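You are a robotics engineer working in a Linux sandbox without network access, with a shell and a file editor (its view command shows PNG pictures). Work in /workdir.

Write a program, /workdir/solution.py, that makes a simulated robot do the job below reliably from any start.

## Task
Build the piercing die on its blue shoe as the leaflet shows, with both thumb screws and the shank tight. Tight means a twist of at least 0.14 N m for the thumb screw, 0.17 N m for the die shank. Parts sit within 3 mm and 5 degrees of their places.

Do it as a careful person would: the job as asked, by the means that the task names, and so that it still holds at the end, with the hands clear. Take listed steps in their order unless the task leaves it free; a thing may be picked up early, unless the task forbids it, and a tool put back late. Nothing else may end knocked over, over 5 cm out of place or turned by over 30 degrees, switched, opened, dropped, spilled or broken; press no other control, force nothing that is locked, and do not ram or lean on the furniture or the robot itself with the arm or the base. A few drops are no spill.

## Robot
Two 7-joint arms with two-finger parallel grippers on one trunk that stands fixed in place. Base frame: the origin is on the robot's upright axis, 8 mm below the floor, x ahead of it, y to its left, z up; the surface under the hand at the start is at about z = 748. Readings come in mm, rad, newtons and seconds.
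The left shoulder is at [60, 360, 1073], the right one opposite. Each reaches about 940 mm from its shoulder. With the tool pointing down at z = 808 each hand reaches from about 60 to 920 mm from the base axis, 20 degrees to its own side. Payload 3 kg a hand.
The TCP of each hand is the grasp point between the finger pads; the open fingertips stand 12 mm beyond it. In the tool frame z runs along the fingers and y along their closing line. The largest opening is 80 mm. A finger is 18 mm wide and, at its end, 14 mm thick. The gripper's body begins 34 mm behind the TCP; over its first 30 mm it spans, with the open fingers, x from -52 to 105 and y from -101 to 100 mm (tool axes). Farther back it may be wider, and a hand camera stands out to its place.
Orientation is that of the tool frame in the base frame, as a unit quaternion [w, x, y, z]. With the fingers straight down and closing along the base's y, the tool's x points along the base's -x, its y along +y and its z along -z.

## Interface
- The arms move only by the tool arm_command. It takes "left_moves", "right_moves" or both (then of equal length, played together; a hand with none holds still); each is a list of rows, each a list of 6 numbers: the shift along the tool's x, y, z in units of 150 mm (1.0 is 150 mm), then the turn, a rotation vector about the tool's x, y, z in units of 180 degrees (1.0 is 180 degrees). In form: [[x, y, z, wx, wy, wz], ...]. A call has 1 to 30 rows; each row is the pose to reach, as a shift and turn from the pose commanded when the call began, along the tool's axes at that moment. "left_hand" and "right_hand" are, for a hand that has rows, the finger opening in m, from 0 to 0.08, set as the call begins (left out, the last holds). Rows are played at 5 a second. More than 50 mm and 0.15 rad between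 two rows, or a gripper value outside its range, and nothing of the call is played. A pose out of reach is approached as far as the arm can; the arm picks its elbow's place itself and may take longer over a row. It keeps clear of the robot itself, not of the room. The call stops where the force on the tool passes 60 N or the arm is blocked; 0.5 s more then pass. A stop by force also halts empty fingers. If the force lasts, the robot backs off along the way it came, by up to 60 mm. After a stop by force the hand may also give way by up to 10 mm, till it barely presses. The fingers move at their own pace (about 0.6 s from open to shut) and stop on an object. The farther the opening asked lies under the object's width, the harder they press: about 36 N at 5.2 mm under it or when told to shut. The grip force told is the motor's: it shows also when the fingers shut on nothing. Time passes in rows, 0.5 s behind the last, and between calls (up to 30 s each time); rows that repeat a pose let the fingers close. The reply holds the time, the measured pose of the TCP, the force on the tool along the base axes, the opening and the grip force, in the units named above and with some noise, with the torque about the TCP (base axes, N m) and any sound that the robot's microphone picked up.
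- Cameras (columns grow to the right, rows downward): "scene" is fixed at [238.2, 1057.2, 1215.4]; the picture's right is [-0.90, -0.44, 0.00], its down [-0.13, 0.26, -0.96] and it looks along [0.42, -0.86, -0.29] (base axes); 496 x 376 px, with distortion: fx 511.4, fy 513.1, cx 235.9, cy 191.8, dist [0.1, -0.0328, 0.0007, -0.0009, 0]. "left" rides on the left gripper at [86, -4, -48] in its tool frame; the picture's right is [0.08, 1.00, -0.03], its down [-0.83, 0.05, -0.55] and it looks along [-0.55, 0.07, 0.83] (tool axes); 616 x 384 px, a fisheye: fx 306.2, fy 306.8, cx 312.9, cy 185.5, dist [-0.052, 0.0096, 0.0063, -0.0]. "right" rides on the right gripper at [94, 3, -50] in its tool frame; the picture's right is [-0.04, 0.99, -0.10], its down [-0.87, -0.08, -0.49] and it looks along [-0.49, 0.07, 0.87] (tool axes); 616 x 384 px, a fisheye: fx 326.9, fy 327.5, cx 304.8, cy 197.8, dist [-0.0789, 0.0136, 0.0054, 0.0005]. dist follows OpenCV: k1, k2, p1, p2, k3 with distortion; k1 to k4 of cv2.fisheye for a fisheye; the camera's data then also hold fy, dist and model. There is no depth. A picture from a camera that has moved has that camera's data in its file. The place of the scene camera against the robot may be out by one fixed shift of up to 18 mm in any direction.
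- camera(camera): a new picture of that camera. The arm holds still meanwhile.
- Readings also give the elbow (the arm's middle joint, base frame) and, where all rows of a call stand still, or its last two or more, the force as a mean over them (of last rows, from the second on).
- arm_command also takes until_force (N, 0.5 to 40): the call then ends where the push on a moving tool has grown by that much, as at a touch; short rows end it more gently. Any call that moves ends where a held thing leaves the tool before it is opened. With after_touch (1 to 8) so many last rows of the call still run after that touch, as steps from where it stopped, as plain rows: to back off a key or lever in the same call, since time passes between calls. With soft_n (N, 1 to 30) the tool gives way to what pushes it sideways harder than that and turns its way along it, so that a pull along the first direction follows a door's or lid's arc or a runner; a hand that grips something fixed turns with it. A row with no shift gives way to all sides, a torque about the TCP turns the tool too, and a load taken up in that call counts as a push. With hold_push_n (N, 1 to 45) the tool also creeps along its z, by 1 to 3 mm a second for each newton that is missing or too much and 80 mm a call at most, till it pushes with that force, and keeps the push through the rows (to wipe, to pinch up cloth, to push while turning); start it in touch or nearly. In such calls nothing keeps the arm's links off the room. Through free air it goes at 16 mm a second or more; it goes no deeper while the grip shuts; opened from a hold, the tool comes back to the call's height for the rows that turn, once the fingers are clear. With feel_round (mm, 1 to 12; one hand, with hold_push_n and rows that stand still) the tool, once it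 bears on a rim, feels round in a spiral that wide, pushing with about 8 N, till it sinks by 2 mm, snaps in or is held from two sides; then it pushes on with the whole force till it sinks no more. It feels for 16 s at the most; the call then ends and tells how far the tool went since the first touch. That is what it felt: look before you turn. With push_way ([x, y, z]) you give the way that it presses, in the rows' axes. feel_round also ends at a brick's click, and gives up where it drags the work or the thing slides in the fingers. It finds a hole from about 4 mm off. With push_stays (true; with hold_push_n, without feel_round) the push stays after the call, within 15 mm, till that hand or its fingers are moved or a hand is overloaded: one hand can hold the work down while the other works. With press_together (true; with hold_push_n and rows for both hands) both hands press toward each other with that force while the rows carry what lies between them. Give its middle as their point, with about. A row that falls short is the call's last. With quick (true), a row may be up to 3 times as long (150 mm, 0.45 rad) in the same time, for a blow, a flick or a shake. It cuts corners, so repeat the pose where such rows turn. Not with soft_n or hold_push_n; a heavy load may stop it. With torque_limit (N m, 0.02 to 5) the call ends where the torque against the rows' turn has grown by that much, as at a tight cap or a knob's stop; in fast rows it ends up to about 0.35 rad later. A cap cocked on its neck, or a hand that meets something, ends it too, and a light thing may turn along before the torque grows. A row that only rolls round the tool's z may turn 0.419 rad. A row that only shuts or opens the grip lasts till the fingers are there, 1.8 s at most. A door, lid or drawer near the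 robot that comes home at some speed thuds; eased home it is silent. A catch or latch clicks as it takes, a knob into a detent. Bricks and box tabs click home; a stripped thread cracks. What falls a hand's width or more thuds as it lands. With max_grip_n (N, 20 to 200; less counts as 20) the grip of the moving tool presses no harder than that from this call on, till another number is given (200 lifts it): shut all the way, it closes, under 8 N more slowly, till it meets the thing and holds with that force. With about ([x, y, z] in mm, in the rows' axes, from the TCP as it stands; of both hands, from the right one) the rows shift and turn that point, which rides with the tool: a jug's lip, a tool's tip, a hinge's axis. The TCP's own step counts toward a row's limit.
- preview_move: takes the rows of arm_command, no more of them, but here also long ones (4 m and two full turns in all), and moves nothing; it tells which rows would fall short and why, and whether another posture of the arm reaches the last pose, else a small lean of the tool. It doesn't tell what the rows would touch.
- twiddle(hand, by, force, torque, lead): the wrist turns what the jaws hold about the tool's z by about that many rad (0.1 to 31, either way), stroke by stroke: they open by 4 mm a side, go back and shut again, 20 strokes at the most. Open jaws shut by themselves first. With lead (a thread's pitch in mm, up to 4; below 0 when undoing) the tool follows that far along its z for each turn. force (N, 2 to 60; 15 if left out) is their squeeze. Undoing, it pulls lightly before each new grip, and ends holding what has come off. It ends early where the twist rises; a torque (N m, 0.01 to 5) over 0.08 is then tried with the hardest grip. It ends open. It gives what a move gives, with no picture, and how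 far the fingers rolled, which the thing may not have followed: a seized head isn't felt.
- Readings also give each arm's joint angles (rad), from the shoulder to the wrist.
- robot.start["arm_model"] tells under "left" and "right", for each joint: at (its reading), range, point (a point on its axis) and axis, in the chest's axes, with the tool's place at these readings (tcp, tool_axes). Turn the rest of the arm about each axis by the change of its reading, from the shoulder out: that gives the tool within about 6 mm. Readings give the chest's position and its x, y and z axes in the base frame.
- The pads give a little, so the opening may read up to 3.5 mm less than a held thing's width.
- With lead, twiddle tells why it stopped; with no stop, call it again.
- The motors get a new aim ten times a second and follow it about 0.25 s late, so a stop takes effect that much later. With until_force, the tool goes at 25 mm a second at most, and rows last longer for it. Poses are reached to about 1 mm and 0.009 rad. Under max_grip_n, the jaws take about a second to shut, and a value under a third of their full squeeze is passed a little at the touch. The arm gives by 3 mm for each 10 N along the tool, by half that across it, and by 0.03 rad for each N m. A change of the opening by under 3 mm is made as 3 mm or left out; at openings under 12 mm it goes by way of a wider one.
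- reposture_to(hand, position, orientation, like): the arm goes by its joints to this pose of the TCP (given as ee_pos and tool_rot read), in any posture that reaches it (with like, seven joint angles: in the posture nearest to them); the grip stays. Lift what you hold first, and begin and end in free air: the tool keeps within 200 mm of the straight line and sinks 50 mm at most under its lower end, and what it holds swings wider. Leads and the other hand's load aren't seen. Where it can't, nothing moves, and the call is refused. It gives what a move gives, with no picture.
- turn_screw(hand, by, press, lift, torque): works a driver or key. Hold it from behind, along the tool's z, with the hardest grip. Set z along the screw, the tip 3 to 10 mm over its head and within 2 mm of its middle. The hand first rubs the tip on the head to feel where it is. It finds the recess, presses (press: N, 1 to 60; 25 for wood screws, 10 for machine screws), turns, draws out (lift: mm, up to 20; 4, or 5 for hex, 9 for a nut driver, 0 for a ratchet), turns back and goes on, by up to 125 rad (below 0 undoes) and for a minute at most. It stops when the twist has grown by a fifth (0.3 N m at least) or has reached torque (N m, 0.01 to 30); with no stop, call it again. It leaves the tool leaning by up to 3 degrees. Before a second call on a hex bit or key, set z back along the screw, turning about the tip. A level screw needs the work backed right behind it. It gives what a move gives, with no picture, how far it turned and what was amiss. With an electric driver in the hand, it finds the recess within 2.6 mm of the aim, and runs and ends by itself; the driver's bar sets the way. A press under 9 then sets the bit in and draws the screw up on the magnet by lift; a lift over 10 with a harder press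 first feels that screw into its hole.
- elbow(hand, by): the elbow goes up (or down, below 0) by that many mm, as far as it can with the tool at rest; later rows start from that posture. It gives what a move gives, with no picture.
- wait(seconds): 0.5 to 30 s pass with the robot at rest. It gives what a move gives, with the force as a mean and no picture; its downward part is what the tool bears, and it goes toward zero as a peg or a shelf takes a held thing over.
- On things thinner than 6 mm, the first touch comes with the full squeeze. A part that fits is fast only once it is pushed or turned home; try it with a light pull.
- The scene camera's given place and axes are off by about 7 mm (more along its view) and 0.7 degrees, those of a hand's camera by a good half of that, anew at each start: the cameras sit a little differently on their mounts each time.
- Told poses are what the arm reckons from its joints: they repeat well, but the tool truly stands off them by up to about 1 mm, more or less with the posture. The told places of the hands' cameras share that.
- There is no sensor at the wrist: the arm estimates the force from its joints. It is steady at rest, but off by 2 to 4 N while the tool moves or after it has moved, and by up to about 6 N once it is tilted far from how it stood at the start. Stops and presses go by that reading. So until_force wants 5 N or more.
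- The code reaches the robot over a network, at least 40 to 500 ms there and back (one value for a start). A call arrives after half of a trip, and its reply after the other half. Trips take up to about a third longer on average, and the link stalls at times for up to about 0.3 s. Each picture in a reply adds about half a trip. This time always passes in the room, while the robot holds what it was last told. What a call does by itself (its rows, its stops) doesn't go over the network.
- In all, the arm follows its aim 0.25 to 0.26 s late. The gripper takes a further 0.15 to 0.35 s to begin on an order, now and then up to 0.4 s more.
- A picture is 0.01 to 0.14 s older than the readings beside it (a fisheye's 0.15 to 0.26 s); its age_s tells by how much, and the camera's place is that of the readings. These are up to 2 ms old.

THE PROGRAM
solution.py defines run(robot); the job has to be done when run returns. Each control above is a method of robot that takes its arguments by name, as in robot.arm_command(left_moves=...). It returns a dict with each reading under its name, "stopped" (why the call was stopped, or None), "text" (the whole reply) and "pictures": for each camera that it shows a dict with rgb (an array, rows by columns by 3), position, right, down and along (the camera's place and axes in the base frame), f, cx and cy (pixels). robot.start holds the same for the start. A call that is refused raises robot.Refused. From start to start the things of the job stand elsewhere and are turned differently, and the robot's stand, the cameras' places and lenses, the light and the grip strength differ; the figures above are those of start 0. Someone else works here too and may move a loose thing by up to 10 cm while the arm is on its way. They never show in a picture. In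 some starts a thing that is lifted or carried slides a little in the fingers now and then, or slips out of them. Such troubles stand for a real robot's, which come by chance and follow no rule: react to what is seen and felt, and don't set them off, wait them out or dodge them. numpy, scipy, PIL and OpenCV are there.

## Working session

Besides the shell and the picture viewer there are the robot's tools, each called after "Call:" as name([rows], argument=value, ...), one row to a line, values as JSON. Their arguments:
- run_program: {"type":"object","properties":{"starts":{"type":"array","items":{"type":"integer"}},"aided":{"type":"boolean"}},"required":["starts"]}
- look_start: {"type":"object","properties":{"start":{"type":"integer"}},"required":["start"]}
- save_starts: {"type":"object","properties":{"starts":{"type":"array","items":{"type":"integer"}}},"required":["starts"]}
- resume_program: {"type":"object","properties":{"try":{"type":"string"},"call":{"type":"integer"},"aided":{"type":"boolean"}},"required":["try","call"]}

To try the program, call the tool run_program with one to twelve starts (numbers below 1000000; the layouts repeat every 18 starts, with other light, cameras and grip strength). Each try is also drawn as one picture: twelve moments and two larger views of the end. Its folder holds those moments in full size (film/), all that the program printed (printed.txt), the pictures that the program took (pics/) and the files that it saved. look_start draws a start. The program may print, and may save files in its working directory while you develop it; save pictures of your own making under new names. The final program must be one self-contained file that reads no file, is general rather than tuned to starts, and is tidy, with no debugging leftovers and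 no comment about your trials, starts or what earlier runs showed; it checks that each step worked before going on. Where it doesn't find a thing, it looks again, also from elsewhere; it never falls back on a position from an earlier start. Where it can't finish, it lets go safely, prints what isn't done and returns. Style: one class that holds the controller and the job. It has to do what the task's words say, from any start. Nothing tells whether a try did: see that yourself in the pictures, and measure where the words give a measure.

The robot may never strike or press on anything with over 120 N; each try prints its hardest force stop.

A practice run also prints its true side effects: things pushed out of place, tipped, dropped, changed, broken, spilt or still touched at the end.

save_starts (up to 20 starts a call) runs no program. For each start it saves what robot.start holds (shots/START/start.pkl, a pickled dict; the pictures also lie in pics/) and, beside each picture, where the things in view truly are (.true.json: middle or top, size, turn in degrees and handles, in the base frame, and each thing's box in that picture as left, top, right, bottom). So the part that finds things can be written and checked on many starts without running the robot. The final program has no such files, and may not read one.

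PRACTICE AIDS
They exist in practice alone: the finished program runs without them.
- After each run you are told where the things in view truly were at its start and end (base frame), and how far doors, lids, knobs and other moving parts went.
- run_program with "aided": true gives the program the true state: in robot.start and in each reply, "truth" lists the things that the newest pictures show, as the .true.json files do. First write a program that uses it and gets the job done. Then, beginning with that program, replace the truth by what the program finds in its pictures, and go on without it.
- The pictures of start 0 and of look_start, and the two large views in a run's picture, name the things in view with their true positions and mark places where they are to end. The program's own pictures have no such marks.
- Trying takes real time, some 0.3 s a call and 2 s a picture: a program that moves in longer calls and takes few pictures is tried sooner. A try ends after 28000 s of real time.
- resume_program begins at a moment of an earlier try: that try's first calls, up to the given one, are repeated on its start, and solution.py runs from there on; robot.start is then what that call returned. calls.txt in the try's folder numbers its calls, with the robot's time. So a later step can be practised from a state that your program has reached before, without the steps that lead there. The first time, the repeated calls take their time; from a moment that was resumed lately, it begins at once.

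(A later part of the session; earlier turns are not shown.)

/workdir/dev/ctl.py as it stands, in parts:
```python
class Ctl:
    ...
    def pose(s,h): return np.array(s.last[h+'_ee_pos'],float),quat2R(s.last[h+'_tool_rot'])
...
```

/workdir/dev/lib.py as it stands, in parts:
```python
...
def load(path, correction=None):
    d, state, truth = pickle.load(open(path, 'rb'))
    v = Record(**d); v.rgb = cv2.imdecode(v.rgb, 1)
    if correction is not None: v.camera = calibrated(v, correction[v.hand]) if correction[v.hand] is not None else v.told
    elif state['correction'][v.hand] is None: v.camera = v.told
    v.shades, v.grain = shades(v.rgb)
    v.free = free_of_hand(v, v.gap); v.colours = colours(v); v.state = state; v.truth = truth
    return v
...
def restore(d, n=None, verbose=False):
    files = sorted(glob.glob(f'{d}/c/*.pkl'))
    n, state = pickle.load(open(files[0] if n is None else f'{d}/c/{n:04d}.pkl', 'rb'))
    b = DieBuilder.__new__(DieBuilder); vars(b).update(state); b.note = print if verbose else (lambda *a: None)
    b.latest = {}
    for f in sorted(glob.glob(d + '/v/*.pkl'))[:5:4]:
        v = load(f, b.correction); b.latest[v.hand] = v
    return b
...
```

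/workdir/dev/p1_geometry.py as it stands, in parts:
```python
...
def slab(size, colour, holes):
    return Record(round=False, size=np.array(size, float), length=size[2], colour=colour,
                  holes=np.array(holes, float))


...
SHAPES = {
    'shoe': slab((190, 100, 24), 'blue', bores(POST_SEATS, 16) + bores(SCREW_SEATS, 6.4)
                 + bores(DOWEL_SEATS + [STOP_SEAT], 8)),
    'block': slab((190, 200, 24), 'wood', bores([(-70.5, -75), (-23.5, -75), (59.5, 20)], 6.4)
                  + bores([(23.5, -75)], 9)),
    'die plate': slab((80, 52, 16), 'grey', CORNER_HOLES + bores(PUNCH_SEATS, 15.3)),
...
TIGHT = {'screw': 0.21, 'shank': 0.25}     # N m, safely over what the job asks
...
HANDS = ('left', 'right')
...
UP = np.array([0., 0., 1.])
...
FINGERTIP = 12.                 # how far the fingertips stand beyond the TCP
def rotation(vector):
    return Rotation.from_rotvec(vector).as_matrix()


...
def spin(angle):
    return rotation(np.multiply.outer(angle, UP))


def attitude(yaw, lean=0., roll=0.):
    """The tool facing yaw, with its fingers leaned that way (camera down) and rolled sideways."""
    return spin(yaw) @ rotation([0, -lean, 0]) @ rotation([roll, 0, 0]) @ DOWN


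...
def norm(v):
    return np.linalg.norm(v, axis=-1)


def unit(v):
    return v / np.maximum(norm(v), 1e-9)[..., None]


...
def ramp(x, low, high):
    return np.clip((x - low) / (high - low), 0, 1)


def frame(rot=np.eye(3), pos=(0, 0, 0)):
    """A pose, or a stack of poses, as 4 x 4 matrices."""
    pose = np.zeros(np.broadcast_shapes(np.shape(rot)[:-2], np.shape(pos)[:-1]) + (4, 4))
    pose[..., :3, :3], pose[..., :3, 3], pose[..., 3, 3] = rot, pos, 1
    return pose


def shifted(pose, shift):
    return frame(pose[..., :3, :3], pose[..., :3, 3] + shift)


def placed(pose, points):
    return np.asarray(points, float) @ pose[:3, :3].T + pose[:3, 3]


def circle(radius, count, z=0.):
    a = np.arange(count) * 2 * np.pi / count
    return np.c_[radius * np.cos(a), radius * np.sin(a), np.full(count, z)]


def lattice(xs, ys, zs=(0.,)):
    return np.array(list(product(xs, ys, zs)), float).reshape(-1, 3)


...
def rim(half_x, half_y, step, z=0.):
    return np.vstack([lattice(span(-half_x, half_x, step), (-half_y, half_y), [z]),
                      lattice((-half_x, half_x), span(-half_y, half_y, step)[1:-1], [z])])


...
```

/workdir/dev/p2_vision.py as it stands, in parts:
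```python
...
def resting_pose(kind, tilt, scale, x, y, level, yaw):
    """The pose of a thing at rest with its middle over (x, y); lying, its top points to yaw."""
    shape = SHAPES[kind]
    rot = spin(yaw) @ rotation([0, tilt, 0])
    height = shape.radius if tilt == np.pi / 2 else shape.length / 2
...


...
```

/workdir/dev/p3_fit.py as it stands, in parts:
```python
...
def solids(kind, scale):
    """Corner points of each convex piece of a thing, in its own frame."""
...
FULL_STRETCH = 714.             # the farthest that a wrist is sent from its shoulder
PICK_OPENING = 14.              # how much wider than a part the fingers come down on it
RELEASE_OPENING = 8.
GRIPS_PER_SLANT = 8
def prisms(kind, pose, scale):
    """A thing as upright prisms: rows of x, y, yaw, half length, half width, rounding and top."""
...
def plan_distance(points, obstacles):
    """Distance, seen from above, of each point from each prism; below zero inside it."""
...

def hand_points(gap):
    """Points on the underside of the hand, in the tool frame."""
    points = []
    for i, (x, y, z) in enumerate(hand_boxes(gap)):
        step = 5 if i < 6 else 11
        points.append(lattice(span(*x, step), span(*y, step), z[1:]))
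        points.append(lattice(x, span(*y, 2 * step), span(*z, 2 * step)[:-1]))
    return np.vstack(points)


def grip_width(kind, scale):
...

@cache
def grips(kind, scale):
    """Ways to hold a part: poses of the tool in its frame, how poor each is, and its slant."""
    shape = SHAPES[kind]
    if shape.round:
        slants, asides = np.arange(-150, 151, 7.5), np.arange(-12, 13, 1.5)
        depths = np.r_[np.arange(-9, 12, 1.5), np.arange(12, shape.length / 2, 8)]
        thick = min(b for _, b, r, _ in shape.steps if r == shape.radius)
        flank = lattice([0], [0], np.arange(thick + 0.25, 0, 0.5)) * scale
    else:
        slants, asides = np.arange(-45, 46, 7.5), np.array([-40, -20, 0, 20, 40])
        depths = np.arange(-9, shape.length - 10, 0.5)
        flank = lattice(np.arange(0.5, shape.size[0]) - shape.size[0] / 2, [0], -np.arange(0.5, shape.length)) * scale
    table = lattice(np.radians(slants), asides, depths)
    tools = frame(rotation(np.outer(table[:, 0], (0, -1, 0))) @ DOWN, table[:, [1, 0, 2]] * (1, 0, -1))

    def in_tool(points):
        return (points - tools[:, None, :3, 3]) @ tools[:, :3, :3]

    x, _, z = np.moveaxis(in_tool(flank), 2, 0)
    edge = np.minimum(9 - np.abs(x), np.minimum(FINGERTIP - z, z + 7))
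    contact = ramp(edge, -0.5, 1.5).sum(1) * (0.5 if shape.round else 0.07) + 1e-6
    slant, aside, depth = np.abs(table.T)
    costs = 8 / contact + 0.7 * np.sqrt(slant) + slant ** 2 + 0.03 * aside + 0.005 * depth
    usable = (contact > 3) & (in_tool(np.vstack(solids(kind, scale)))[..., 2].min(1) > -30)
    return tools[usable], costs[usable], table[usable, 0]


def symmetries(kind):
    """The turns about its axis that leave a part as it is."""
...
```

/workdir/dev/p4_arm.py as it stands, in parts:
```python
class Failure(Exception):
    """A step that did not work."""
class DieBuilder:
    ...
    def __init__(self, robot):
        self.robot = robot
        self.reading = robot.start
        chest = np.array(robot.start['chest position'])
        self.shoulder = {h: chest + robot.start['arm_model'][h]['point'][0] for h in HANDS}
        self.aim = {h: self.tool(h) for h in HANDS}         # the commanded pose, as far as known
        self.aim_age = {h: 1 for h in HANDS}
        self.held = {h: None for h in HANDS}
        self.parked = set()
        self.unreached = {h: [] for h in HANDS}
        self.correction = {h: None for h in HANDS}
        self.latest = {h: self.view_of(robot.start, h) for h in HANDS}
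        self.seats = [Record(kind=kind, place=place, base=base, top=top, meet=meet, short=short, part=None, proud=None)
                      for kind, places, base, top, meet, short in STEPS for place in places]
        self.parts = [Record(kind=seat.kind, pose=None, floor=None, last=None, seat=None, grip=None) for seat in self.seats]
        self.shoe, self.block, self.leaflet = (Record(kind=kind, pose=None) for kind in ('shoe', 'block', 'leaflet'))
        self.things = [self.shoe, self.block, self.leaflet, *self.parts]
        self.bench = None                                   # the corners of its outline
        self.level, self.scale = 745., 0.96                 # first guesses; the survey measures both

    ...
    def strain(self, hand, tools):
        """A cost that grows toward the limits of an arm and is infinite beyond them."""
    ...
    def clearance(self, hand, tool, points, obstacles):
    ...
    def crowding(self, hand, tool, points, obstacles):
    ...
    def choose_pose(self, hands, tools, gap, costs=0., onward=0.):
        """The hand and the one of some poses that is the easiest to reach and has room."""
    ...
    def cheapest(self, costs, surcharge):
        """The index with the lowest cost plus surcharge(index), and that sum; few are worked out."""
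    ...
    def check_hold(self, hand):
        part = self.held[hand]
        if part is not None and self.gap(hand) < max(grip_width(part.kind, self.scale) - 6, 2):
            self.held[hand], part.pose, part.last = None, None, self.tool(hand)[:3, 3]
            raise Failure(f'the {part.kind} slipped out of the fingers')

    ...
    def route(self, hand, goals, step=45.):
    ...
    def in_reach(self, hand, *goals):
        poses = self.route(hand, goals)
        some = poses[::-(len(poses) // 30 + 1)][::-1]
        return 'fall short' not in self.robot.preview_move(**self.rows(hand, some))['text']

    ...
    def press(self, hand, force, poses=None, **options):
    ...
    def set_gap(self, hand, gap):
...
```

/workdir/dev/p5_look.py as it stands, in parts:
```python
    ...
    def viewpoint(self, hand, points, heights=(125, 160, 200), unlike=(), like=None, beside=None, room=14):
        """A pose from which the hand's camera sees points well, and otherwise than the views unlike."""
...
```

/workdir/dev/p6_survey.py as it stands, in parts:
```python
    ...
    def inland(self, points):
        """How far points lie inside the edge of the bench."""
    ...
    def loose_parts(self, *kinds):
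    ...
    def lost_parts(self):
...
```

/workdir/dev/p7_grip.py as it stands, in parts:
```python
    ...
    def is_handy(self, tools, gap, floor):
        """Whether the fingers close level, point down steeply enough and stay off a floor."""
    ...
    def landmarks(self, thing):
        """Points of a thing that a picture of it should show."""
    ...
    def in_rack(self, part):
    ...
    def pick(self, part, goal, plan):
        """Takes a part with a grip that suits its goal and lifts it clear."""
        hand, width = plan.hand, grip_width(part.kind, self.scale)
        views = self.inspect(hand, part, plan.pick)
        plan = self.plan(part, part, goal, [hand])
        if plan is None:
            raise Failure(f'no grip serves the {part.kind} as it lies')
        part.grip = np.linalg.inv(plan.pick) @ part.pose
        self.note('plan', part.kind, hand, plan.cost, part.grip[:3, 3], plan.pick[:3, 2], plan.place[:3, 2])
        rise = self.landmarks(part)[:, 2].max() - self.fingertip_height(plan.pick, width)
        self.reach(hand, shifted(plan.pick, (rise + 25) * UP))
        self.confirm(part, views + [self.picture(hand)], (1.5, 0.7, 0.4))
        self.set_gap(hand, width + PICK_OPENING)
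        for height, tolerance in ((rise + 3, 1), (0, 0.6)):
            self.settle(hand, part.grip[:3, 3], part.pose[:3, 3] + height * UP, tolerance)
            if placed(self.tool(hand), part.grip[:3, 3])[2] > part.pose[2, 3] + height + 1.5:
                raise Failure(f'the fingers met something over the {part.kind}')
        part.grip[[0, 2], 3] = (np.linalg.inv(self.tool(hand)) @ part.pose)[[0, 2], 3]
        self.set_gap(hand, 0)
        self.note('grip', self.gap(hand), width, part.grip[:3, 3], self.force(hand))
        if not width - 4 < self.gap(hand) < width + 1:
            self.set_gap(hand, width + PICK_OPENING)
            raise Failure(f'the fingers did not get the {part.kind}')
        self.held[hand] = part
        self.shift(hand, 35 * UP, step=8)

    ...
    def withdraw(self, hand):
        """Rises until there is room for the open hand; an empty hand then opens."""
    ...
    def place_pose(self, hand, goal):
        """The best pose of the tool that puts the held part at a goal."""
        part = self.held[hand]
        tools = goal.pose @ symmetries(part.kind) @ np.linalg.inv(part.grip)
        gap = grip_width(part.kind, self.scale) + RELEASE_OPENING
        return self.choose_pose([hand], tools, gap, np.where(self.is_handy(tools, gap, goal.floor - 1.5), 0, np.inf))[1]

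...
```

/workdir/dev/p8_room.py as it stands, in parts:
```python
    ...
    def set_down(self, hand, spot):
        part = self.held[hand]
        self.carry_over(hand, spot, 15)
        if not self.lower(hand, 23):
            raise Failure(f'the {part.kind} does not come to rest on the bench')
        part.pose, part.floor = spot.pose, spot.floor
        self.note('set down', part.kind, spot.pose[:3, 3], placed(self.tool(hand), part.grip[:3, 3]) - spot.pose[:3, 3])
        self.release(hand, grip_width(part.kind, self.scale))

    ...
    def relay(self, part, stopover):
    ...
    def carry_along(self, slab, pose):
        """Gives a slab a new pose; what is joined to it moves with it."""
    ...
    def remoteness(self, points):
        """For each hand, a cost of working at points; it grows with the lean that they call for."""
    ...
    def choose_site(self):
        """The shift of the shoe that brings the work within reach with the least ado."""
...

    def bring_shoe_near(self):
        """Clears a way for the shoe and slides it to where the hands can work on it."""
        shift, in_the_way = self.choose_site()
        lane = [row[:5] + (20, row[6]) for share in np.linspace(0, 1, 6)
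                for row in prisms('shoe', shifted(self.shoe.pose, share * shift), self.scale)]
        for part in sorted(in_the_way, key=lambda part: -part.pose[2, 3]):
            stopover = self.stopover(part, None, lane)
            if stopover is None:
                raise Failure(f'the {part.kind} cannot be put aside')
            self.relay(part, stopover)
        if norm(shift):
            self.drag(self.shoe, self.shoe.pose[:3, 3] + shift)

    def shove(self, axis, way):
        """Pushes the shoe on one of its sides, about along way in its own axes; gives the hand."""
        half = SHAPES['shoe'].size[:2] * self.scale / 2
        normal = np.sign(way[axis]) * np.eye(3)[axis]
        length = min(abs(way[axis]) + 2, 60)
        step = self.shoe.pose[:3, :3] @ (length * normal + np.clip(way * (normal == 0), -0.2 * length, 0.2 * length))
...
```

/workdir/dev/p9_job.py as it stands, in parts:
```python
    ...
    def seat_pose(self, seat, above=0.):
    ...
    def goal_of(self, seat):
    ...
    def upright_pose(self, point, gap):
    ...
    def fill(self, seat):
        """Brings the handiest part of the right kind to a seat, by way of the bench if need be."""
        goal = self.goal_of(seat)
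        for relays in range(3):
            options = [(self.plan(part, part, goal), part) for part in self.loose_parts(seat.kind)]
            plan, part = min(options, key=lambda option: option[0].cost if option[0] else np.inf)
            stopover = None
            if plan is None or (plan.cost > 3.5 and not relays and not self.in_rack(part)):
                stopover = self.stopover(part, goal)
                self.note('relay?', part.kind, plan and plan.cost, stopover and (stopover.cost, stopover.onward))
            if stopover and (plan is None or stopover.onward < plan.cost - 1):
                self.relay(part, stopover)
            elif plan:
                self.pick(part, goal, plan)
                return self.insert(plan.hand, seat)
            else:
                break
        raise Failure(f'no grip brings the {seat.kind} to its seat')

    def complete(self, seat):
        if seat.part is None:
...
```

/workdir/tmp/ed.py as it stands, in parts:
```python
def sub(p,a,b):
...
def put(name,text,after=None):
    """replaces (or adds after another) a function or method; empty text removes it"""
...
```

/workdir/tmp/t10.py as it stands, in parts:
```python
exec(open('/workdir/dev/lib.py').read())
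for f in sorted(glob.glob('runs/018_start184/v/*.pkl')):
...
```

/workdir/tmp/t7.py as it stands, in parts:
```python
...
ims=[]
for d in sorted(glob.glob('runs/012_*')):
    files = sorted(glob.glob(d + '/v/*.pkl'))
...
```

```bash
cd /workdir; cat >> dev/lib.py <<'EOF'
def draw_map(b, extra=(), lo=(430, -620), hi=(1060, 620), z=0.8):
    im = np.full((int((hi[0] - lo[0]) * z), int((hi[1] - lo[1]) * z), 3), 255, np.uint8)
    px = lambda p: np.c_[(hi[1] - p[:, 1]) * z, (hi[0] - p[:, 0]) * z].round().astype(np.int32)
    cv2.polylines(im, [px(b.bench)], True, (0, 160, 0))
    for t in b.things:
        if t.pose is None: continue
        for x, y, yaw, hx, hy, r, top in prisms(t.kind, t.pose, b.scale)[:1 if t.kind == 'leaflet' else 9]:
            ring = (rim(hx, hy, 30)[:, None] + circle(r, 12)).reshape(-1, 3)
            cv2.polylines(im, [cv2.convexHull(px(placed(frame(spin(yaw), (x, y, 0)), ring)))], True, (0, 0, 0), 1, cv2.LINE_AA)
        if t.kind not in ('dowel', 'punch'): cv2.putText(im, t.kind[:7], tuple(px(t.pose[None, :3, 3])[0] + (10, 0)), 0, 0.35, (200, 0, 0), 1, cv2.LINE_AA)
    for h in HANDS: cv2.circle(im, tuple(px(b.shoulder[h][None])[0]), int(755 * z), (150, 150, 255))
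    for p in extra: cv2.polylines(im, [px(p)], True, (0, 0, 255))
    return im
EOF
cat > tmp/m1.py <<'EOF'
exec(open('/workdir/dev/lib.py').read())
ims=[]
for d in sorted(glob.glob('runs/012_*'))+['runs/019_start190','runs/019_start191']:
    b=restore(d)
    if b.lost_parts(): print(d,[p.kind for p in b.lost_parts()]); b.parts=[p for p in b.parts if p.pose is not None]
    s,w=b.choose_site()
    im=draw_map(b,[placed(shifted(b.shoe.pose,s),np.array([(-95,-50,0),(95,-50,0),(95,50,0),(-95,50,0)])*b.scale)],z=0.5)
    cv2.putText(im,d[-3:],(5,15),0,0.5,(0,0,0)); ims.append(im)
while len(ims)%3: ims.append(ims[0]*0)
cv2.imwrite('tmp/m1.png',np.vstack([np.hstack(ims[i:i+3]) for i in range(0,len(ims),3)]))
EOF
python tmp/m1.py
```

```text
(no output)
```

View /workdir/tmp/m1.png

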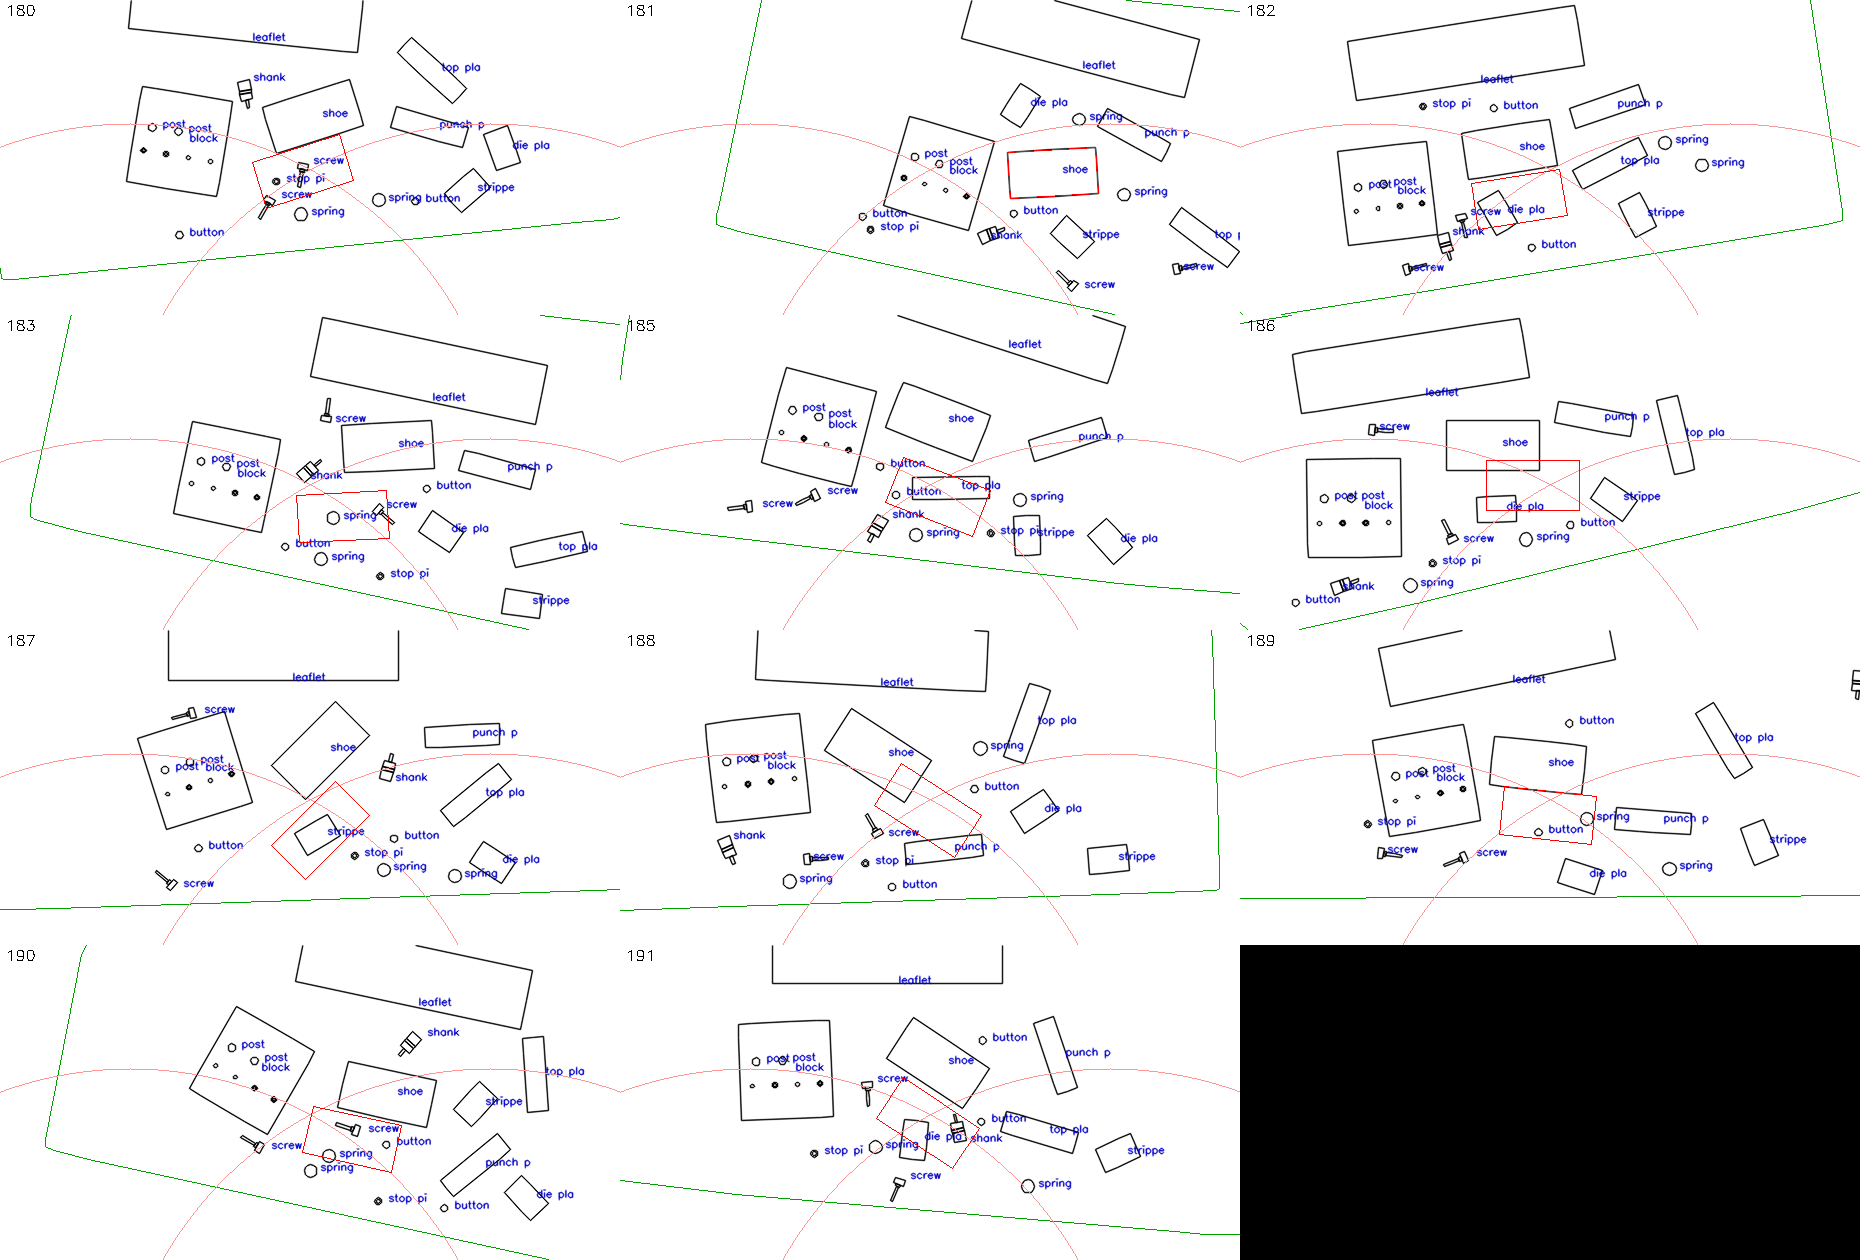

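```bash
cd /workdir; cat > tmp/mv.py <<'EOF'
import sys,glob,pickle,numpy as np
from types import SimpleNamespace
np.set_printoptions(precision=0, suppress=True)
for d in sys.argv[1:]:
    last={}
    for f in sorted(glob.glob(d+'/v/*.pkl')):
        v,st,T=pickle.load(open(f,'rb'))
        for t in T or []:
            if t['name'] in ('die plate','stripper plate','top plate','punch plate','stop pin','die shank') or 'block' in t['name'] or 'rack' in t['name']:
                c=np.array(t['centre']); o=last.get(t['name'])
                if o is not None and np.linalg.norm(c-o[0])>12 and abs(c[2]-o[0][2])<3: print(d[-12:],t['name'],o[0],'seen',o[1],o[2],'->',c,'seen',v['n'],v['tool'][:3,3],st['reading']['time'])
                last[t['name']]=(c,v['n'],v['tool'][:3,3])
EOF
python tmp/mv.py runs/012_* runs/016_* runs/018_* runs/019_*
```

```text
016_start181 stop pin [ 725. -237.  893.] seen 232 [ 730. -237.  906.] -> [ 804. -233.  893.] seen 234 [ 807. -237.  906.] 415.8
018_start184 stop pin [734.  41. 942.] seen 339 [735.  42. 957.] -> [685. 164. 941.] seen 341 [686. 165. 957.] 674.6
018_start190 die plate [769. -67. 825.] seen 324 [768. -68. 832.] -> [683. -57. 823.] seen 326 [683. -57. 829.] 628.5
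019_start181 die plate [ 850. -179.  738.] seen 137 [ 782. -140.  848.] -> [ 911. -119.  738.] seen 140 [ 816. -192.  806.] 190.5
019_start188 punch plate [623. -27. 748.] seen 77 [623. -27. 791.] -> [ 591. -163.  748.] seen 91 [794.  96. 863.] 129.6
019_start188 stop pin [710.  36. 924.] seen 309 [711.  35. 937.] -> [753. -23. 924.] seen 312 [754. -22. 937.] 441.9
019_start188 die plate [704.  24. 773.] seen 546 [624. 102. 898.] -> [753.  60. 773.] seen 557 [672. -18. 863.] 999.9
019_start188 stripper plate [704.  24. 786.] seen 546 [624. 102. 898.] -> [753.  60. 786.] seen 557 [672. -18. 863.] 999.9
019_start188 stop pin [731.  -3. 772.] seen 546 [624. 102. 898.] -> [780.  33. 772.] seen 557 [672. -18. 863.] 999.9
019_start188 die plate [753.  60. 773.] seen 560 [675.  86. 899.] -> [800.  96. 773.] seen 571 [720.  18. 863.] 1022.3
019_start188 stripper plate [753.  60. 786.] seen 560 [675.  86. 899.] -> [800.  96. 786.] seen 571 [720.  18. 863.] 1022.3
019_start188 stop pin [780.  33. 772.] seen 560 [675.  86. 899.] -> [828.  69. 772.] seen 571 [720.  18. 863.] 1022.3
019_start191 die plate [671.  33. 751.] seen 106 [671.  34. 798.] -> [636. 300. 751.] seen 123 [648. -40. 801.] 246.9
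019_start191 die plate [636. 300. 751.] seen 188 [700.  77. 810.] -> [651. 349. 751.] seen 193 [708. 273. 814.] 385.4
019_start191 stop pin [698. -13. 912.] seen 381 [700. -14. 926.] -> [729. -19. 912.] seen 384 [729. -20. 925.] 729.4
019_start191 stripper plate [760.  53. 832.] seen 435 [746.  37. 838.] -> [692.  92. 832.] seen 438 [679.  76. 838.] 820.5
019_start191 die plate [707.   3. 774.] seen 650 [643.  -3. 816.] -> [750.  38. 774.] seen 661 [741. -49. 903.] 1433.7
019_start191 stripper plate [707.   3. 787.] seen 650 [643.  -3. 816.] -> [751.  39. 787.] seen 661 [741. -49. 903.] 1433.7
019_start191 stop pin [736. -21. 773.] seen 650 [643.  -3. 816.] -> [779.  14. 773.] seen 661 [741. -49. 903.] 1433.7
019_start191 die plate [750.  38. 774.] seen 664 [666.  60. 889.] -> [799.   5. 774.] seen 675 [740.  22. 889.] 1459.7
019_start191 stripper plate [751.  39. 787.] seen 664 [666.  60. 889.] -> [799.   5. 787.] seen 675 [740.  22. 889.] 1459.7
019_start191 stop pin [779.  14. 773.] seen 664 [666.  60. 889.] -> [828. -20. 773.] seen 675 [740.  22. 889.] 1459.7
019_start191 die plate [799.   5. 774.] seen 678 [711. -75. 854.] -> [824. -16. 774.] seen 689 [740.   6. 924.] 1483.9
019_start191 stripper plate [799.   5. 787.] seen 678 [711. -75. 854.] -> [825. -16. 787.] seen 689 [740.   6. 924.] 1483.9
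019_start191 stop pin [828. -20. 773.] seen 678 [711. -75. 854.] -> [853. -41. 773.] seen 689 [740.   6. 924.] 1483.9
```

```bash
cd /workdir; cat > tmp/e1.py <<'EOF'
exec(open('/workdir/tmp/ed.py').read())
sub('p4',"some = poses[::-(len(poses) // 30 + 1)][::-1]","some = poses[::-(len(poses) // 12 + 1)][::-1]")
sub('p4',"max(grip_width(part.kind, self.scale) - 6, 2)","max(part.width - 6, 2)")
sub('p4',"""        self.parts = [Record(kind=seat.kind, pose=None, floor=None, last=None, seat=None, grip=None) for seat in self.seats]
""","""        self.parts = [Record(kind=seat.kind, pose=None, floor=None, last=None, missed=False, seat=None, grip=None, width=None)
                      for seat in self.seats]
""")
sub('p3',"PICK_OPENING = 14. ","PICK_OPENING = 10. ")
sub('p3','''    """Ways to hold a part: poses of the tool in its frame, how poor each is, and its slant."""''',
'''    """Ways to hold a part by its sides: poses of the tool in its frame, how poor each is, and its slant."""''')
sub('p3','def grips(kind, scale)','def side_grips(kind, scale)')
sub('p3',"""    return tools[usable], costs[usable], table[usable, 0]
""",'''    return Record(width=grip_width(kind, scale), tools=tools[usable], costs=costs[usable], slants=table[usable, 0])


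def end_grips(kind, scale):
    """The same for holding a lying round part by its two ends."""
    length = SHAPES[kind].length * scale
    axis = np.array([(0, 0, 3), (0, 0, 6), (0, 0, 9.5), (3, 0, 6), (-3, 0, 6), (5, 0, 8), (-5, 0, 8)])
    tools = frame(rotation([np.pi / 2, 0, 0]), -length / 2 * UP) @ frame(pos=-axis)
    return Record(width=length, tools=tools, costs=1.3 + 0.05 * norm(axis), slants=np.zeros(len(axis)))


def grips(kind, scale):
    by_ends = SHAPES[kind].round and SHAPES[kind].length < 60
    return [side_grips(kind, scale)] + ([end_grips(kind, scale)] if by_ends else [])
''')
put('plan','''
    def plan(self, part, start, goal, hands=HANDS, without=()):
        """The best hand and grip that serve both ends of a move; each end has a pose and a floor."""
        obstacles = self.obstacles([part, *without])
        plans = [self.plan_with(hand, family, (start, goal), symmetries(part.kind), obstacles)
                 for hand, family in product(hands, grips(part.kind, self.scale))]
        return min(filter(None, plans), key=lambda plan: plan.cost, default=None)

    def plan_with(self, hand, family, ends, turns, obstacles):
        bodies = hand_points(family.width + PICK_OPENING), hand_points(family.width + RELEASE_OPENING)
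        tools = np.array([end.pose @ turns @ family.tools[:, None] for end in ends])
        fits = np.array([self.is_handy(poses, family.width, end.floor) for end, poses in zip(ends, tools)])
        usable = np.flatnonzero(fits.any(2).all(0))
        usable = usable[np.argsort(family.costs[usable])]
        chosen = [i for slant in set(family.slants) for i in usable[family.slants[usable] == slant][:GRIPS_PER_SLANT]]
        strains = np.where(fits[:, chosen], self.strain(hand, tools[:, chosen]), np.inf)
        least = strains.min(2).sum(0)

        def with_room(end, i):
            poses = tools[end, chosen[i]]
            return self.cheapest(strains[end, i], lambda j: self.crowding(hand, poses[j], bodies[end], obstacles))

        i, cost = self.cheapest(family.costs[chosen] + least, lambda i: with_room(0, i)[1] + with_room(1, i)[1] - least[i])
        if i is None:
            return None
        pick, place = (tools[end, chosen[i], with_room(end, i)[0]] for end in (0, 1))
        return Record(hand=hand, width=family.width, pick=pick, place=place, cost=cost)
''')
sub('p7',"""        hand, width = plan.hand, grip_width(part.kind, self.scale)
        views""","""        hand = plan.hand
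        views""")
sub('p7',"""        part.grip = np.linalg.inv(plan.pick) @ part.pose
""","""        width = part.width = plan.width
        part.grip = np.linalg.inv(plan.pick) @ part.pose
""")
put('release','''
    def release(self, hand):
        part, self.held[hand] = self.held[hand], None
        self.set_gap(hand, part.width + RELEASE_OPENING)
        self.withdraw(hand)
''')
sub('p7',"gap = grip_width(part.kind, self.scale) + RELEASE_OPENING","gap = part.width + RELEASE_OPENING")
sub('p8',"self.release(hand, grip_width(part.kind, self.scale))","self.release(hand)")
sub('p9',"self.release(hand, grip_width(part.kind, self.scale))","self.release(hand)")
sub('p3',"def hand_points(gap):","@cache\ndef hand_points(gap):")
EOF
python tmp/e1.py; python tmp/t5.py runs/019_start190 | cut -c1-170 | head -32
```

```text
dowel 0.6 left 1.25 top in tool [-1.15 -0.   -2.77] lean 23.0 23.0 cam [-0.59  0.71 -0.38] [-0.56  0.73 -0.38]
dowel 0.5 left 3.31 top in tool [3.18 0.   1.06] lean 45.0 45.0 cam [ 0.12 -0.7   0.71] [ 0.65 -0.27  0.71]
die plate 0.1 right 0.52 top in tool [ 0.  0. -1.] lean 0.0 0.0 cam [-0.73 -0.69  0.  ] [-0.21 -0.98  0.  ]
button 0.8 right 1.45 top in tool [0.  0.  4.5] lean 0.0 0.0 cam [-0.34 -0.94  0.  ] [-0.21 -0.98  0.  ]
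button 0.5 right 1.47 top in tool [0.  0.  4.5] lean 0.0 0.0 cam [-0.98 -0.17  0.  ] [-0.21 -0.98  0.  ]
stop pin 0.7 right 1.01 top in tool [ 1.5  0.  -4.5] lean 0.0 0.0 cam [-0.34 -0.94  0.  ] [-0.98  0.21  0.  ]
stripper 0.1 right 1.96 top in tool [-20.35   0.     1.36] lean 8.0 8.0 cam [ 0.72 -0.68  0.13] [-0.21 -0.97  0.13]
screw 0.4 None
screw 0.2 None
post 0.4 left 1.05 top in tool [-2.87  0.   -6.93] lean 23.0 23.0 cam [-0.59  0.71 -0.38] [-0.68  0.62 -0.38]
post 0.2 left 1.85 top in tool [-6.36 -0.   -4.24] lean 45.0 45.0 cam [-0.54  0.46 -0.71] [-0.43  0.56 -0.71]
spring 2.0 right 0.91 top in tool [ 0.   0.  -4.5] lean 0.0 0.0 cam [-0.17 -0.98  0.  ] [-0.38 -0.92  0.  ]
spring 1.0 right 0.91 top in tool [ 0.   0.  -4.5] lean 0.0 0.0 cam [-0.34 -0.94  0.  ] [-0.54 -0.84  0.  ]
punch plate 0.1 right 0.58 top in tool [-0.  0.  0.] lean 0.0 0.0 cam [ 0.64 -0.77  0.  ] [-0.21 -0.98  0.  ]
punch 0.3 right 2.47 top in tool [1.55 0.   5.8 ] lean 15.0 15.0 cam [-0.48 -0.84 -0.26] [-0.52 -0.82 -0.26]
punch 0.1 right 2.84 top in tool [3.  0.  5.2] lean 30.0 30.0 cam [-0.66 -0.56 -0.5 ] [-0.58 -0.64 -0.5 ]
top plate 0.1 right 0.67 top in tool [0. 0. 2.] lean 0.0 0.0 cam [-1.   -0.07  0.  ] [-0.21 -0.98  0.  ]
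shank 0.2 None
Tue Jan  5 02:16:15 2027    tmp/prof

         1722494 function calls (1721137 primitive calls) in 8.052 seconds

   Ordered by: internal time
   List reduced from 203 to 5 due to restriction <5>

   ncalls  tottime  percall  cumtime  percall filename:lineno(function)
    16474    2.045    0.000    2.047    0.000 <string>:580(plan_distance)
     8237    1.514    0.000    4.552    0.001 <string>:748(clearance)
    44901    0.919    0.000    0.919    0.000 {method 'reduce' of 'numpy.ufunc' objects}
       76    0.782    0.010    7.449    0.098 <string>:1203(plan_with)
   158459    0.536    0.000    0.536    0.000 {built-in method numpy.array}
```

```bash
cd /workdir; cat > tmp/e2.py <<'EOF'
exec(open('/workdir/tmp/ed.py').read())
put('choose_site','''
    def slide(self, slab, shifts, costs, surcharge=lambda i: 0):
        """Slides a slab by the best one of some shifts, after clearing its way of loose parts."""
        outline = placed(slab.pose, rim(*SHAPES[slab.kind].size[:2] * self.scale / 2, 20))
        swept = (outline + np.linspace(0.1, 1, 10)[:, None, None, None] * shifts[:, None]).transpose(1, 0, 2, 3)

        def comes_near(thing, margin):
            rows = prisms(thing.kind, thing.pose, self.scale)[:4]
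            return plan_distance(swept, rows).min((1, 2, 3)) < min(margin, plan_distance(outline, rows).min() - 3)

        costs = costs + norm(shifts) / 40 + 100 * (self.inland(swept).min((1, 2)) < min(30, self.inland(outline).min()))
        costs += 100 * sum(comes_near(thing, 35) for thing in (self.shoe, self.block, self.leaflet) if thing is not slab)
        crossed = [(part, comes_near(part, 18)) for part in self.loose_parts() if part is not slab]
        best, cost = self.cheapest(costs + 2.5 * sum(near for _, near in crossed), surcharge)
        if best is None:
            raise Failure(f'there is no way to slide the {slab.kind}')
        self.note('site', slab.kind, shifts[best], cost, slab.pose[:3, 3] + shifts[best])
        lane = [row[:5] + (20, row[6]) for share in np.linspace(0, 1, 6)
                for row in prisms(slab.kind, shifted(slab.pose, share * shifts[best]), self.scale)]
        self.clear_away([part for part, near in crossed if near[best]], lane)
        if norm(shifts[best]):
            self.drag(slab, slab.pose[:3, 3] + shifts[best])

    def clear_away(self, parts, area):
        for part in sorted(parts, key=lambda part: -part.pose[2, 3]):
            stopover = self.stopover(part, None, area)
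            if stopover is None:
                self.free_up(part)
                raise Failure(f'the {part.kind} is still in the way')
            self.relay(part, stopover)

    def free_up(self, part):
        """Makes room for gripping a part: a slab is slid, and the neighbours of a round part are put aside."""
        if not SHAPES[part.kind].round:
            shifts = lattice(np.arange(-260, 61, 20), np.arange(-200, 201, 20))

            def grip_cost(i):
                spot = Record(pose=shifted(part.pose, shifts[i]), floor=self.level)
                plan = self.plan(part, spot, spot)
                return plan.cost - 1 if plan else np.inf

            remote = self.remoteness(part.pose[:3, 3] + shifts).min(0)
            return self.slide(part, shifts, np.where(norm(shifts) > 25, remote, np.inf), grip_cost)
        others = [other for other in self.loose_parts() if other is not part]
        plan = self.plan(part, part, part, without=others)
        if plan is None:
            raise Failure(f'no hand gets at the {part.kind}')
        body = hand_points(plan.width + PICK_OPENING)
        self.clear_away([other for other in others if other.pose[2, 3] > part.pose[2, 3] and self.clearance(
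            plan.hand, plan.pick, body, np.array(prisms(other.kind, other.pose, self.scale))) < 8],
                        [(*part.pose[:2, 3], 0, 0, 0, 170, self.level)])
''')
put('bring_shoe_near','''
    def bring_shoe_near(self):
        """Slides the shoe to where the hands get each part to its seat with the least ado."""
        shifts = lattice(np.arange(-240, 41, 10), np.arange(-200, 201, 10))
        costs = np.zeros(len(shifts))
        for part in self.loose_parts():
            places = [(*seat.place, 0) for seat in self.seats if seat.kind == part.kind]
            seats = placed(self.shoe.pose, np.array(places) * self.scale) + shifts[:, None]
            at_seats, at_part = self.remoteness(seats), self.remoteness(part.pose[:3, 3])
            at_part = np.where(at_part > 7, 100, at_part)[:, None] * (at_part > at_part.min())[:, None]
            direct = (at_seats.max(2) * (1 if SHAPES[part.kind].round else 3) + at_part).min(0)
            costs += np.minimum(direct, 15 if self.in_rack(part) else 4)
            costs += 100 * (at_seats.min(0).max(1) > 0.6) * (part.kind not in ('post', 'spring'))
            if part.kind == 'screw':
                for post in self.loose_parts('post'):
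                    costs += 10 * (1 - ramp(norm((seats - post.pose[:3, 3])[..., :2]).min(1), 120, 140))
        self.slide(self.shoe, shifts, costs)
''')
sub('p9',"""        for relays in range(3):""","""        for relays in range(4):""")
sub('p9',"""            else:
                break
        raise Failure(f'no grip brings""","""            else:
                self.free_up(part)
        raise Failure(f'no grip brings""")
EOF
python tmp/e2.py
cat > tmp/dry.py <<'EOF'
exec(open('/workdir/dev/lib.py').read())
import time, copy
class Dry(DieBuilder):
    def note(self,*a):
        if VERBOSE: print('   ',*a)
    def stereo(self, hand, points, like=None, heights=(100, 125, 155, 190)):
        if LOOK: self.viewpoint(hand, points, heights=heights, like=like)
        return []
    def inspect(self, hand, part, like=None): return self.stereo(hand, self.landmarks(part), like)
    def pick(self, part, goal, plan):
        self.inspect(plan.hand, part, plan.pick)
        part.width=plan.width; part.grip=np.linalg.inv(plan.pick)@part.pose; self.held[plan.hand]=part
        if plan.cost>4.5: self.ev.append(f'{part.kind}:{plan.cost:.1f}')
    def set_down(self, hand, spot):
        part=self.held[hand]; self.place_pose(hand,spot); part.pose,part.floor=spot.pose,spot.floor; self.held[hand]=None
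        self.ev.append('r-'+part.kind+('(end)' if part.width>grip_width(part.kind,self.scale)+.1 else ''))
    def insert(self, hand, seat):
        part=self.held[hand]; self.place_pose(hand,self.goal_of(seat)); part.seat,seat.part,part.pose=seat,part,self.seat_pose(seat); self.held[hand]=None; seat.proud=seat.short
    def press_home(self, seat): self.upright_pose(self.seat_pose(seat)[:3,3]+15*UP,0)
    def tighten(self, seat):
        hand,tool=self.upright_pose(seat.part.pose[:3,3]+4*UP,32)
        c=min(self.clearance(hand,frame(attitude(a),tool[:3,3]),hand_points(32),self.obstacles()) for a in np.arange(0,6.3,.2))
        if c<3: self.ev.append(f'SWEEP {c:.0f}')
    def locate(self, hand, slab): pass
    def drag(self, slab, target):
        self.touch_pose(slab)
        self.ev.append(f'drag-{slab.kind}:{norm(target-slab.pose[:3,3]):.0f}'); self.carry_along(slab,frame(slab.pose[:3,:3],target))
    def reach(self,hand,goal): pass
    def set_gap(self,*a): pass
    def lower(self,*a): return False
    def shift(self,*a,**k): pass
    def withdraw(self,*a): pass
    def move(self,hand,a,b,**k): self.carry_along(self.shoe,shifted(self.shoe.pose,b[:3,3]-a[:3,3]))
    def find_lost(self): pass
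    def let_go(self): self.held={h:None for h in HANDS}
def scatter(b,rng):
    parts=[p for p in b.parts if p.kind not in('post','dowel','punch')]
    for p in parts: p.pose=None
    rng.shuffle(parts); parts.sort(key=lambda p:SHAPES[p.kind].round)
    for p in parts:
        for _ in range(5000):
            x,y=rng.uniform(480,910),b.shoe.pose[1,3]+rng.uniform(-380,450)
            pose=resting_pose(p.kind,np.pi/2*(p.kind in TIGHT),b.scale,x,y,b.level,rng.uniform(0,7))
            pts=placed(pose,np.vstack(solids(p.kind,b.scale)))
            if b.inland(pts).min()>20 and plan_distance(pts,b.obstacles()).min()>12 and plan_distance(pts,prisms('leaflet',b.leaflet.pose,1)).min()>20 and min(norm(b.shoulder[h][:2]-(x,y)) for h in HANDS)<870: break
        p.pose,p.floor=pose,b.level
def dry(b):
    b.__class__=Dry; b.ev=[]; b.unreached={h:[] for h in HANDS}; b.robot=Record(Refused=KeyError); home=b.shoe.pose
    def att(step,*a):
        for i in range(3):
            try: return step(*a)
            except Failure as f:
                b.let_go()
                if i==2 or 'still' not in str(f): raise
    try:
        att(b.bring_shoe_near)
        for seat in b.seats: att(b.complete,seat)
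        att(b.put_shoe_back,home)
    except Failure as f: b.ev.append('FAIL '+str(f)); return False
    return True
DIRS=sorted(glob.glob('/workdir/runs/012_*'))+['/workdir/runs/019_start190','/workdir/runs/019_start191']
VERBOSE=os.environ.get('V'); LOOK=True
if __name__=='__main__':
  for a in sys.argv[1:]:
    t=time.time()
    if a.isdigit():
        a=int(a); b=restore(DIRS[a%len(DIRS)])
        if a>=len(DIRS): scatter(b,np.random.default_rng(a))
    else: b=restore(a); a=a[-3:]
    if b.lost_parts(): continue
    before=draw_map(b,z=.6)
    if not dry(b): cv2.imwrite(f'/workdir/tmp/dry_{a}.png',np.hstack([before,draw_map(b,z=.6)]))
    print(a,round(time.time()-t),*b.ev,flush=True)
EOF
cat > tmp/e3.py <<'EOF'
exec(open('/workdir/tmp/ed.py').read())
put('drag','''
    def touch_pose(self, slab):
        """The hand, pose and opening with which the fingertips stand just over a slab's top."""
        length, width = SHAPES[slab.kind].size[:2] * self.scale
        gap = max(width - 40, 0)
        options = lattice(np.linspace(-0.5, 0.5, 5) * (length - width), np.radians(np.arange(0, 360, 10)),
                          np.radians(np.arange(-50, 51, 5)))
        rots = np.array([attitude(yaw, lean) for _, yaw, lean in options])
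        tips = np.c_[-9 * np.sign(rots[:, 2, 0].round(6)), np.zeros(len(rots)), np.full(len(rots), FINGERTIP)]
        tools = frame(rots, placed(slab.pose, options * (1, 0, 0) + 8 * UP) - np.einsum('nij,nj->ni', rots, tips))
        return *self.choose_pose(HANDS, tools, gap, np.abs(options) @ (0.012, 0, 1.5)), gap

    def drag(self, slab, target):
        """Slides a slab to a target with the fingertips pressed on its top."""
        force = 32 if slab is self.shoe else 16
        self.locate(self.touch_pose(slab)[0], slab)
        for _ in range(10):
            start = slab.pose[:3, 3]
            way = (target - start) * (1, 1, 0)
            if norm(way) < 8:
                return
            way = unit(way) * min(norm(way) + 3, 90)
            hand, tool, gap = self.touch_pose(slab)
            self.note('drag', hand, tool[:3, 3], tool[:3, 2], way, force)
            self.reach(hand, shifted(tool, 12 * UP))
            self.set_gap(hand, gap)
            self.lower(hand, 25)
            self.press(hand, force, [self.aim[hand]] * 5 + self.route(hand, [shifted(self.aim[hand], way)], 4))
            self.withdraw(hand)
            self.locate(hand, slab)
            if norm(slab.pose[:2, 3] - start[:2]) < 0.7 * norm(way):
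                force = min(force + 13, 45)
        raise Failure(f'the {slab.kind} does not slide')
''')
EOF
python tmp/e3.py; export OMP_NUM_THREADS=1; (timeout 550 python tmp/dry.py 0 1 2 3 4 5 > tmp/d1.txt 2>&1 &  timeout 550 python tmp/dry.py 6 7 8 9 10 > tmp/d2.txt 2>&1; wait); cat tmp/d1.txt tmp/d2.txt
```

```text
0 57 r-stop pin r-screw(end) r-screw(end) drag-shoe:112 r-screw(end) top plate:6.2 r-top plate shank:7.5 r-shank
1 8
2 28 r-die plate drag-shoe:102 r-screw(end) drag-punch plate:40 r-shank(end)
3 42 r-spring r-button r-shank(end) r-screw(end) drag-shoe:166 FAIL the shoe is not back in its place
4 47 r-button r-button r-top plate drag-shoe:150 r-screw(end) r-shank(end)
5 34 r-die plate drag-shoe:113 r-screw(end) r-screw(end) r-punch plate
6 42 r-stripper drag-shoe:160 r-post r-post r-screw(end) r-shank(end)
7 35 r-punch plate drag-shoe:149 r-screw(end) r-screw(end) r-shank(end)
8 26 r-spring r-button drag-shoe:102 FAIL no hand gets at the shank
9 51 r-spring r-button r-screw(end) drag-shoe:114 r-screw(end) shank:5.7 r-shank
10 57 r-button r-die plate r-shank drag-shoe:122 screw:5.5 r-screw r-screw(end) r-shank(end)
```

```bash
cd /workdir; export OMP_NUM_THREADS=1; (nohup python tmp/dry.py $(seq 11 50) > tmp/d1.txt 2>&1 &) ; V=1 python tmp/dry.py 3 | tail -12
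```

```text
3 48 r-spring r-button r-shank(end) r-screw(end) drag-shoe:166 FAIL the shoe is not back in its place
```

View /workdir/tmp/dry_3.png

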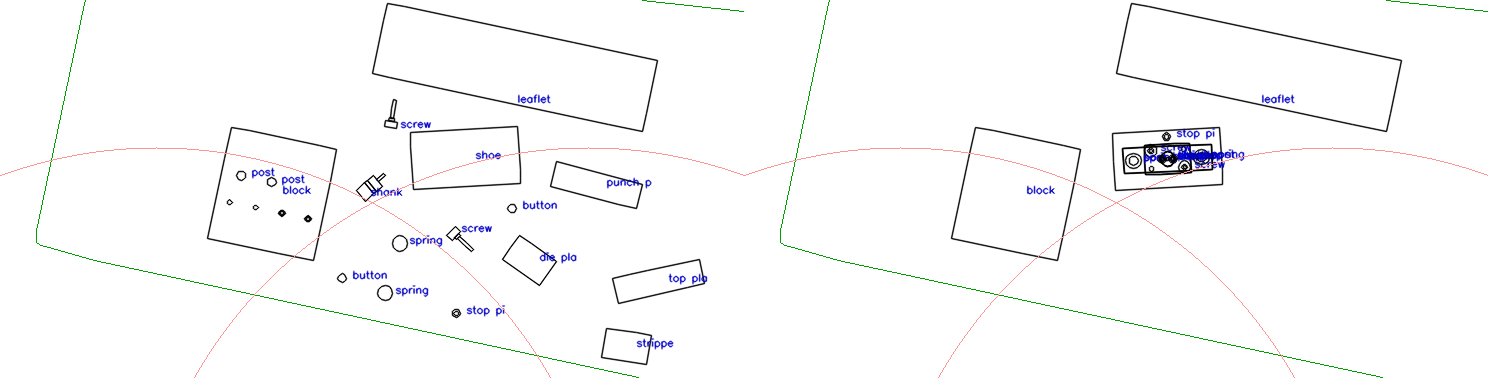

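```bash
cd /workdir; export OMP_NUM_THREADS=1; sed -i 's/    b.__class__=Dry;/    vars(b).pop("note",0); b.__class__=Dry;/' tmp/dry.py; V=1 python tmp/dry.py 3 | grep "site\|shove \|BACK"; cat tmp/d1.txt
```

```text
    site shoe [-140.   90.    0.] 14.59293786044059 [657.5  -65.   772.43]
    shove left 1 [ 97.2 135.1   0. ] [591.74 -68.45 773.63] [ 0.34  0.02 -0.94] [-0.94 -0.05 -0.34]
    shove left 1 [85.2 75.1  0. ] [652.29 -77.29 773.63] [ 0.34  0.02 -0.94] [-0.94 -0.05 -0.34]
    shove left 1 [73.2 15.1  0. ] [712.83 -86.13 773.63] [ 0.34  0.02 -0.94] [-0.94 -0.05 -0.34]
    BACK [69.78 -2.    0.  ] 0.0
11 27 r-top plate drag-shoe:141 drag-stripper:45 r-screw(end) r-shank(end)
12 26 r-spring drag-shoe:146 r-stripper r-screw(end)
13 34 r-spring r-screw(end) drag-shoe:76 r-stripper r-screw(end)
```

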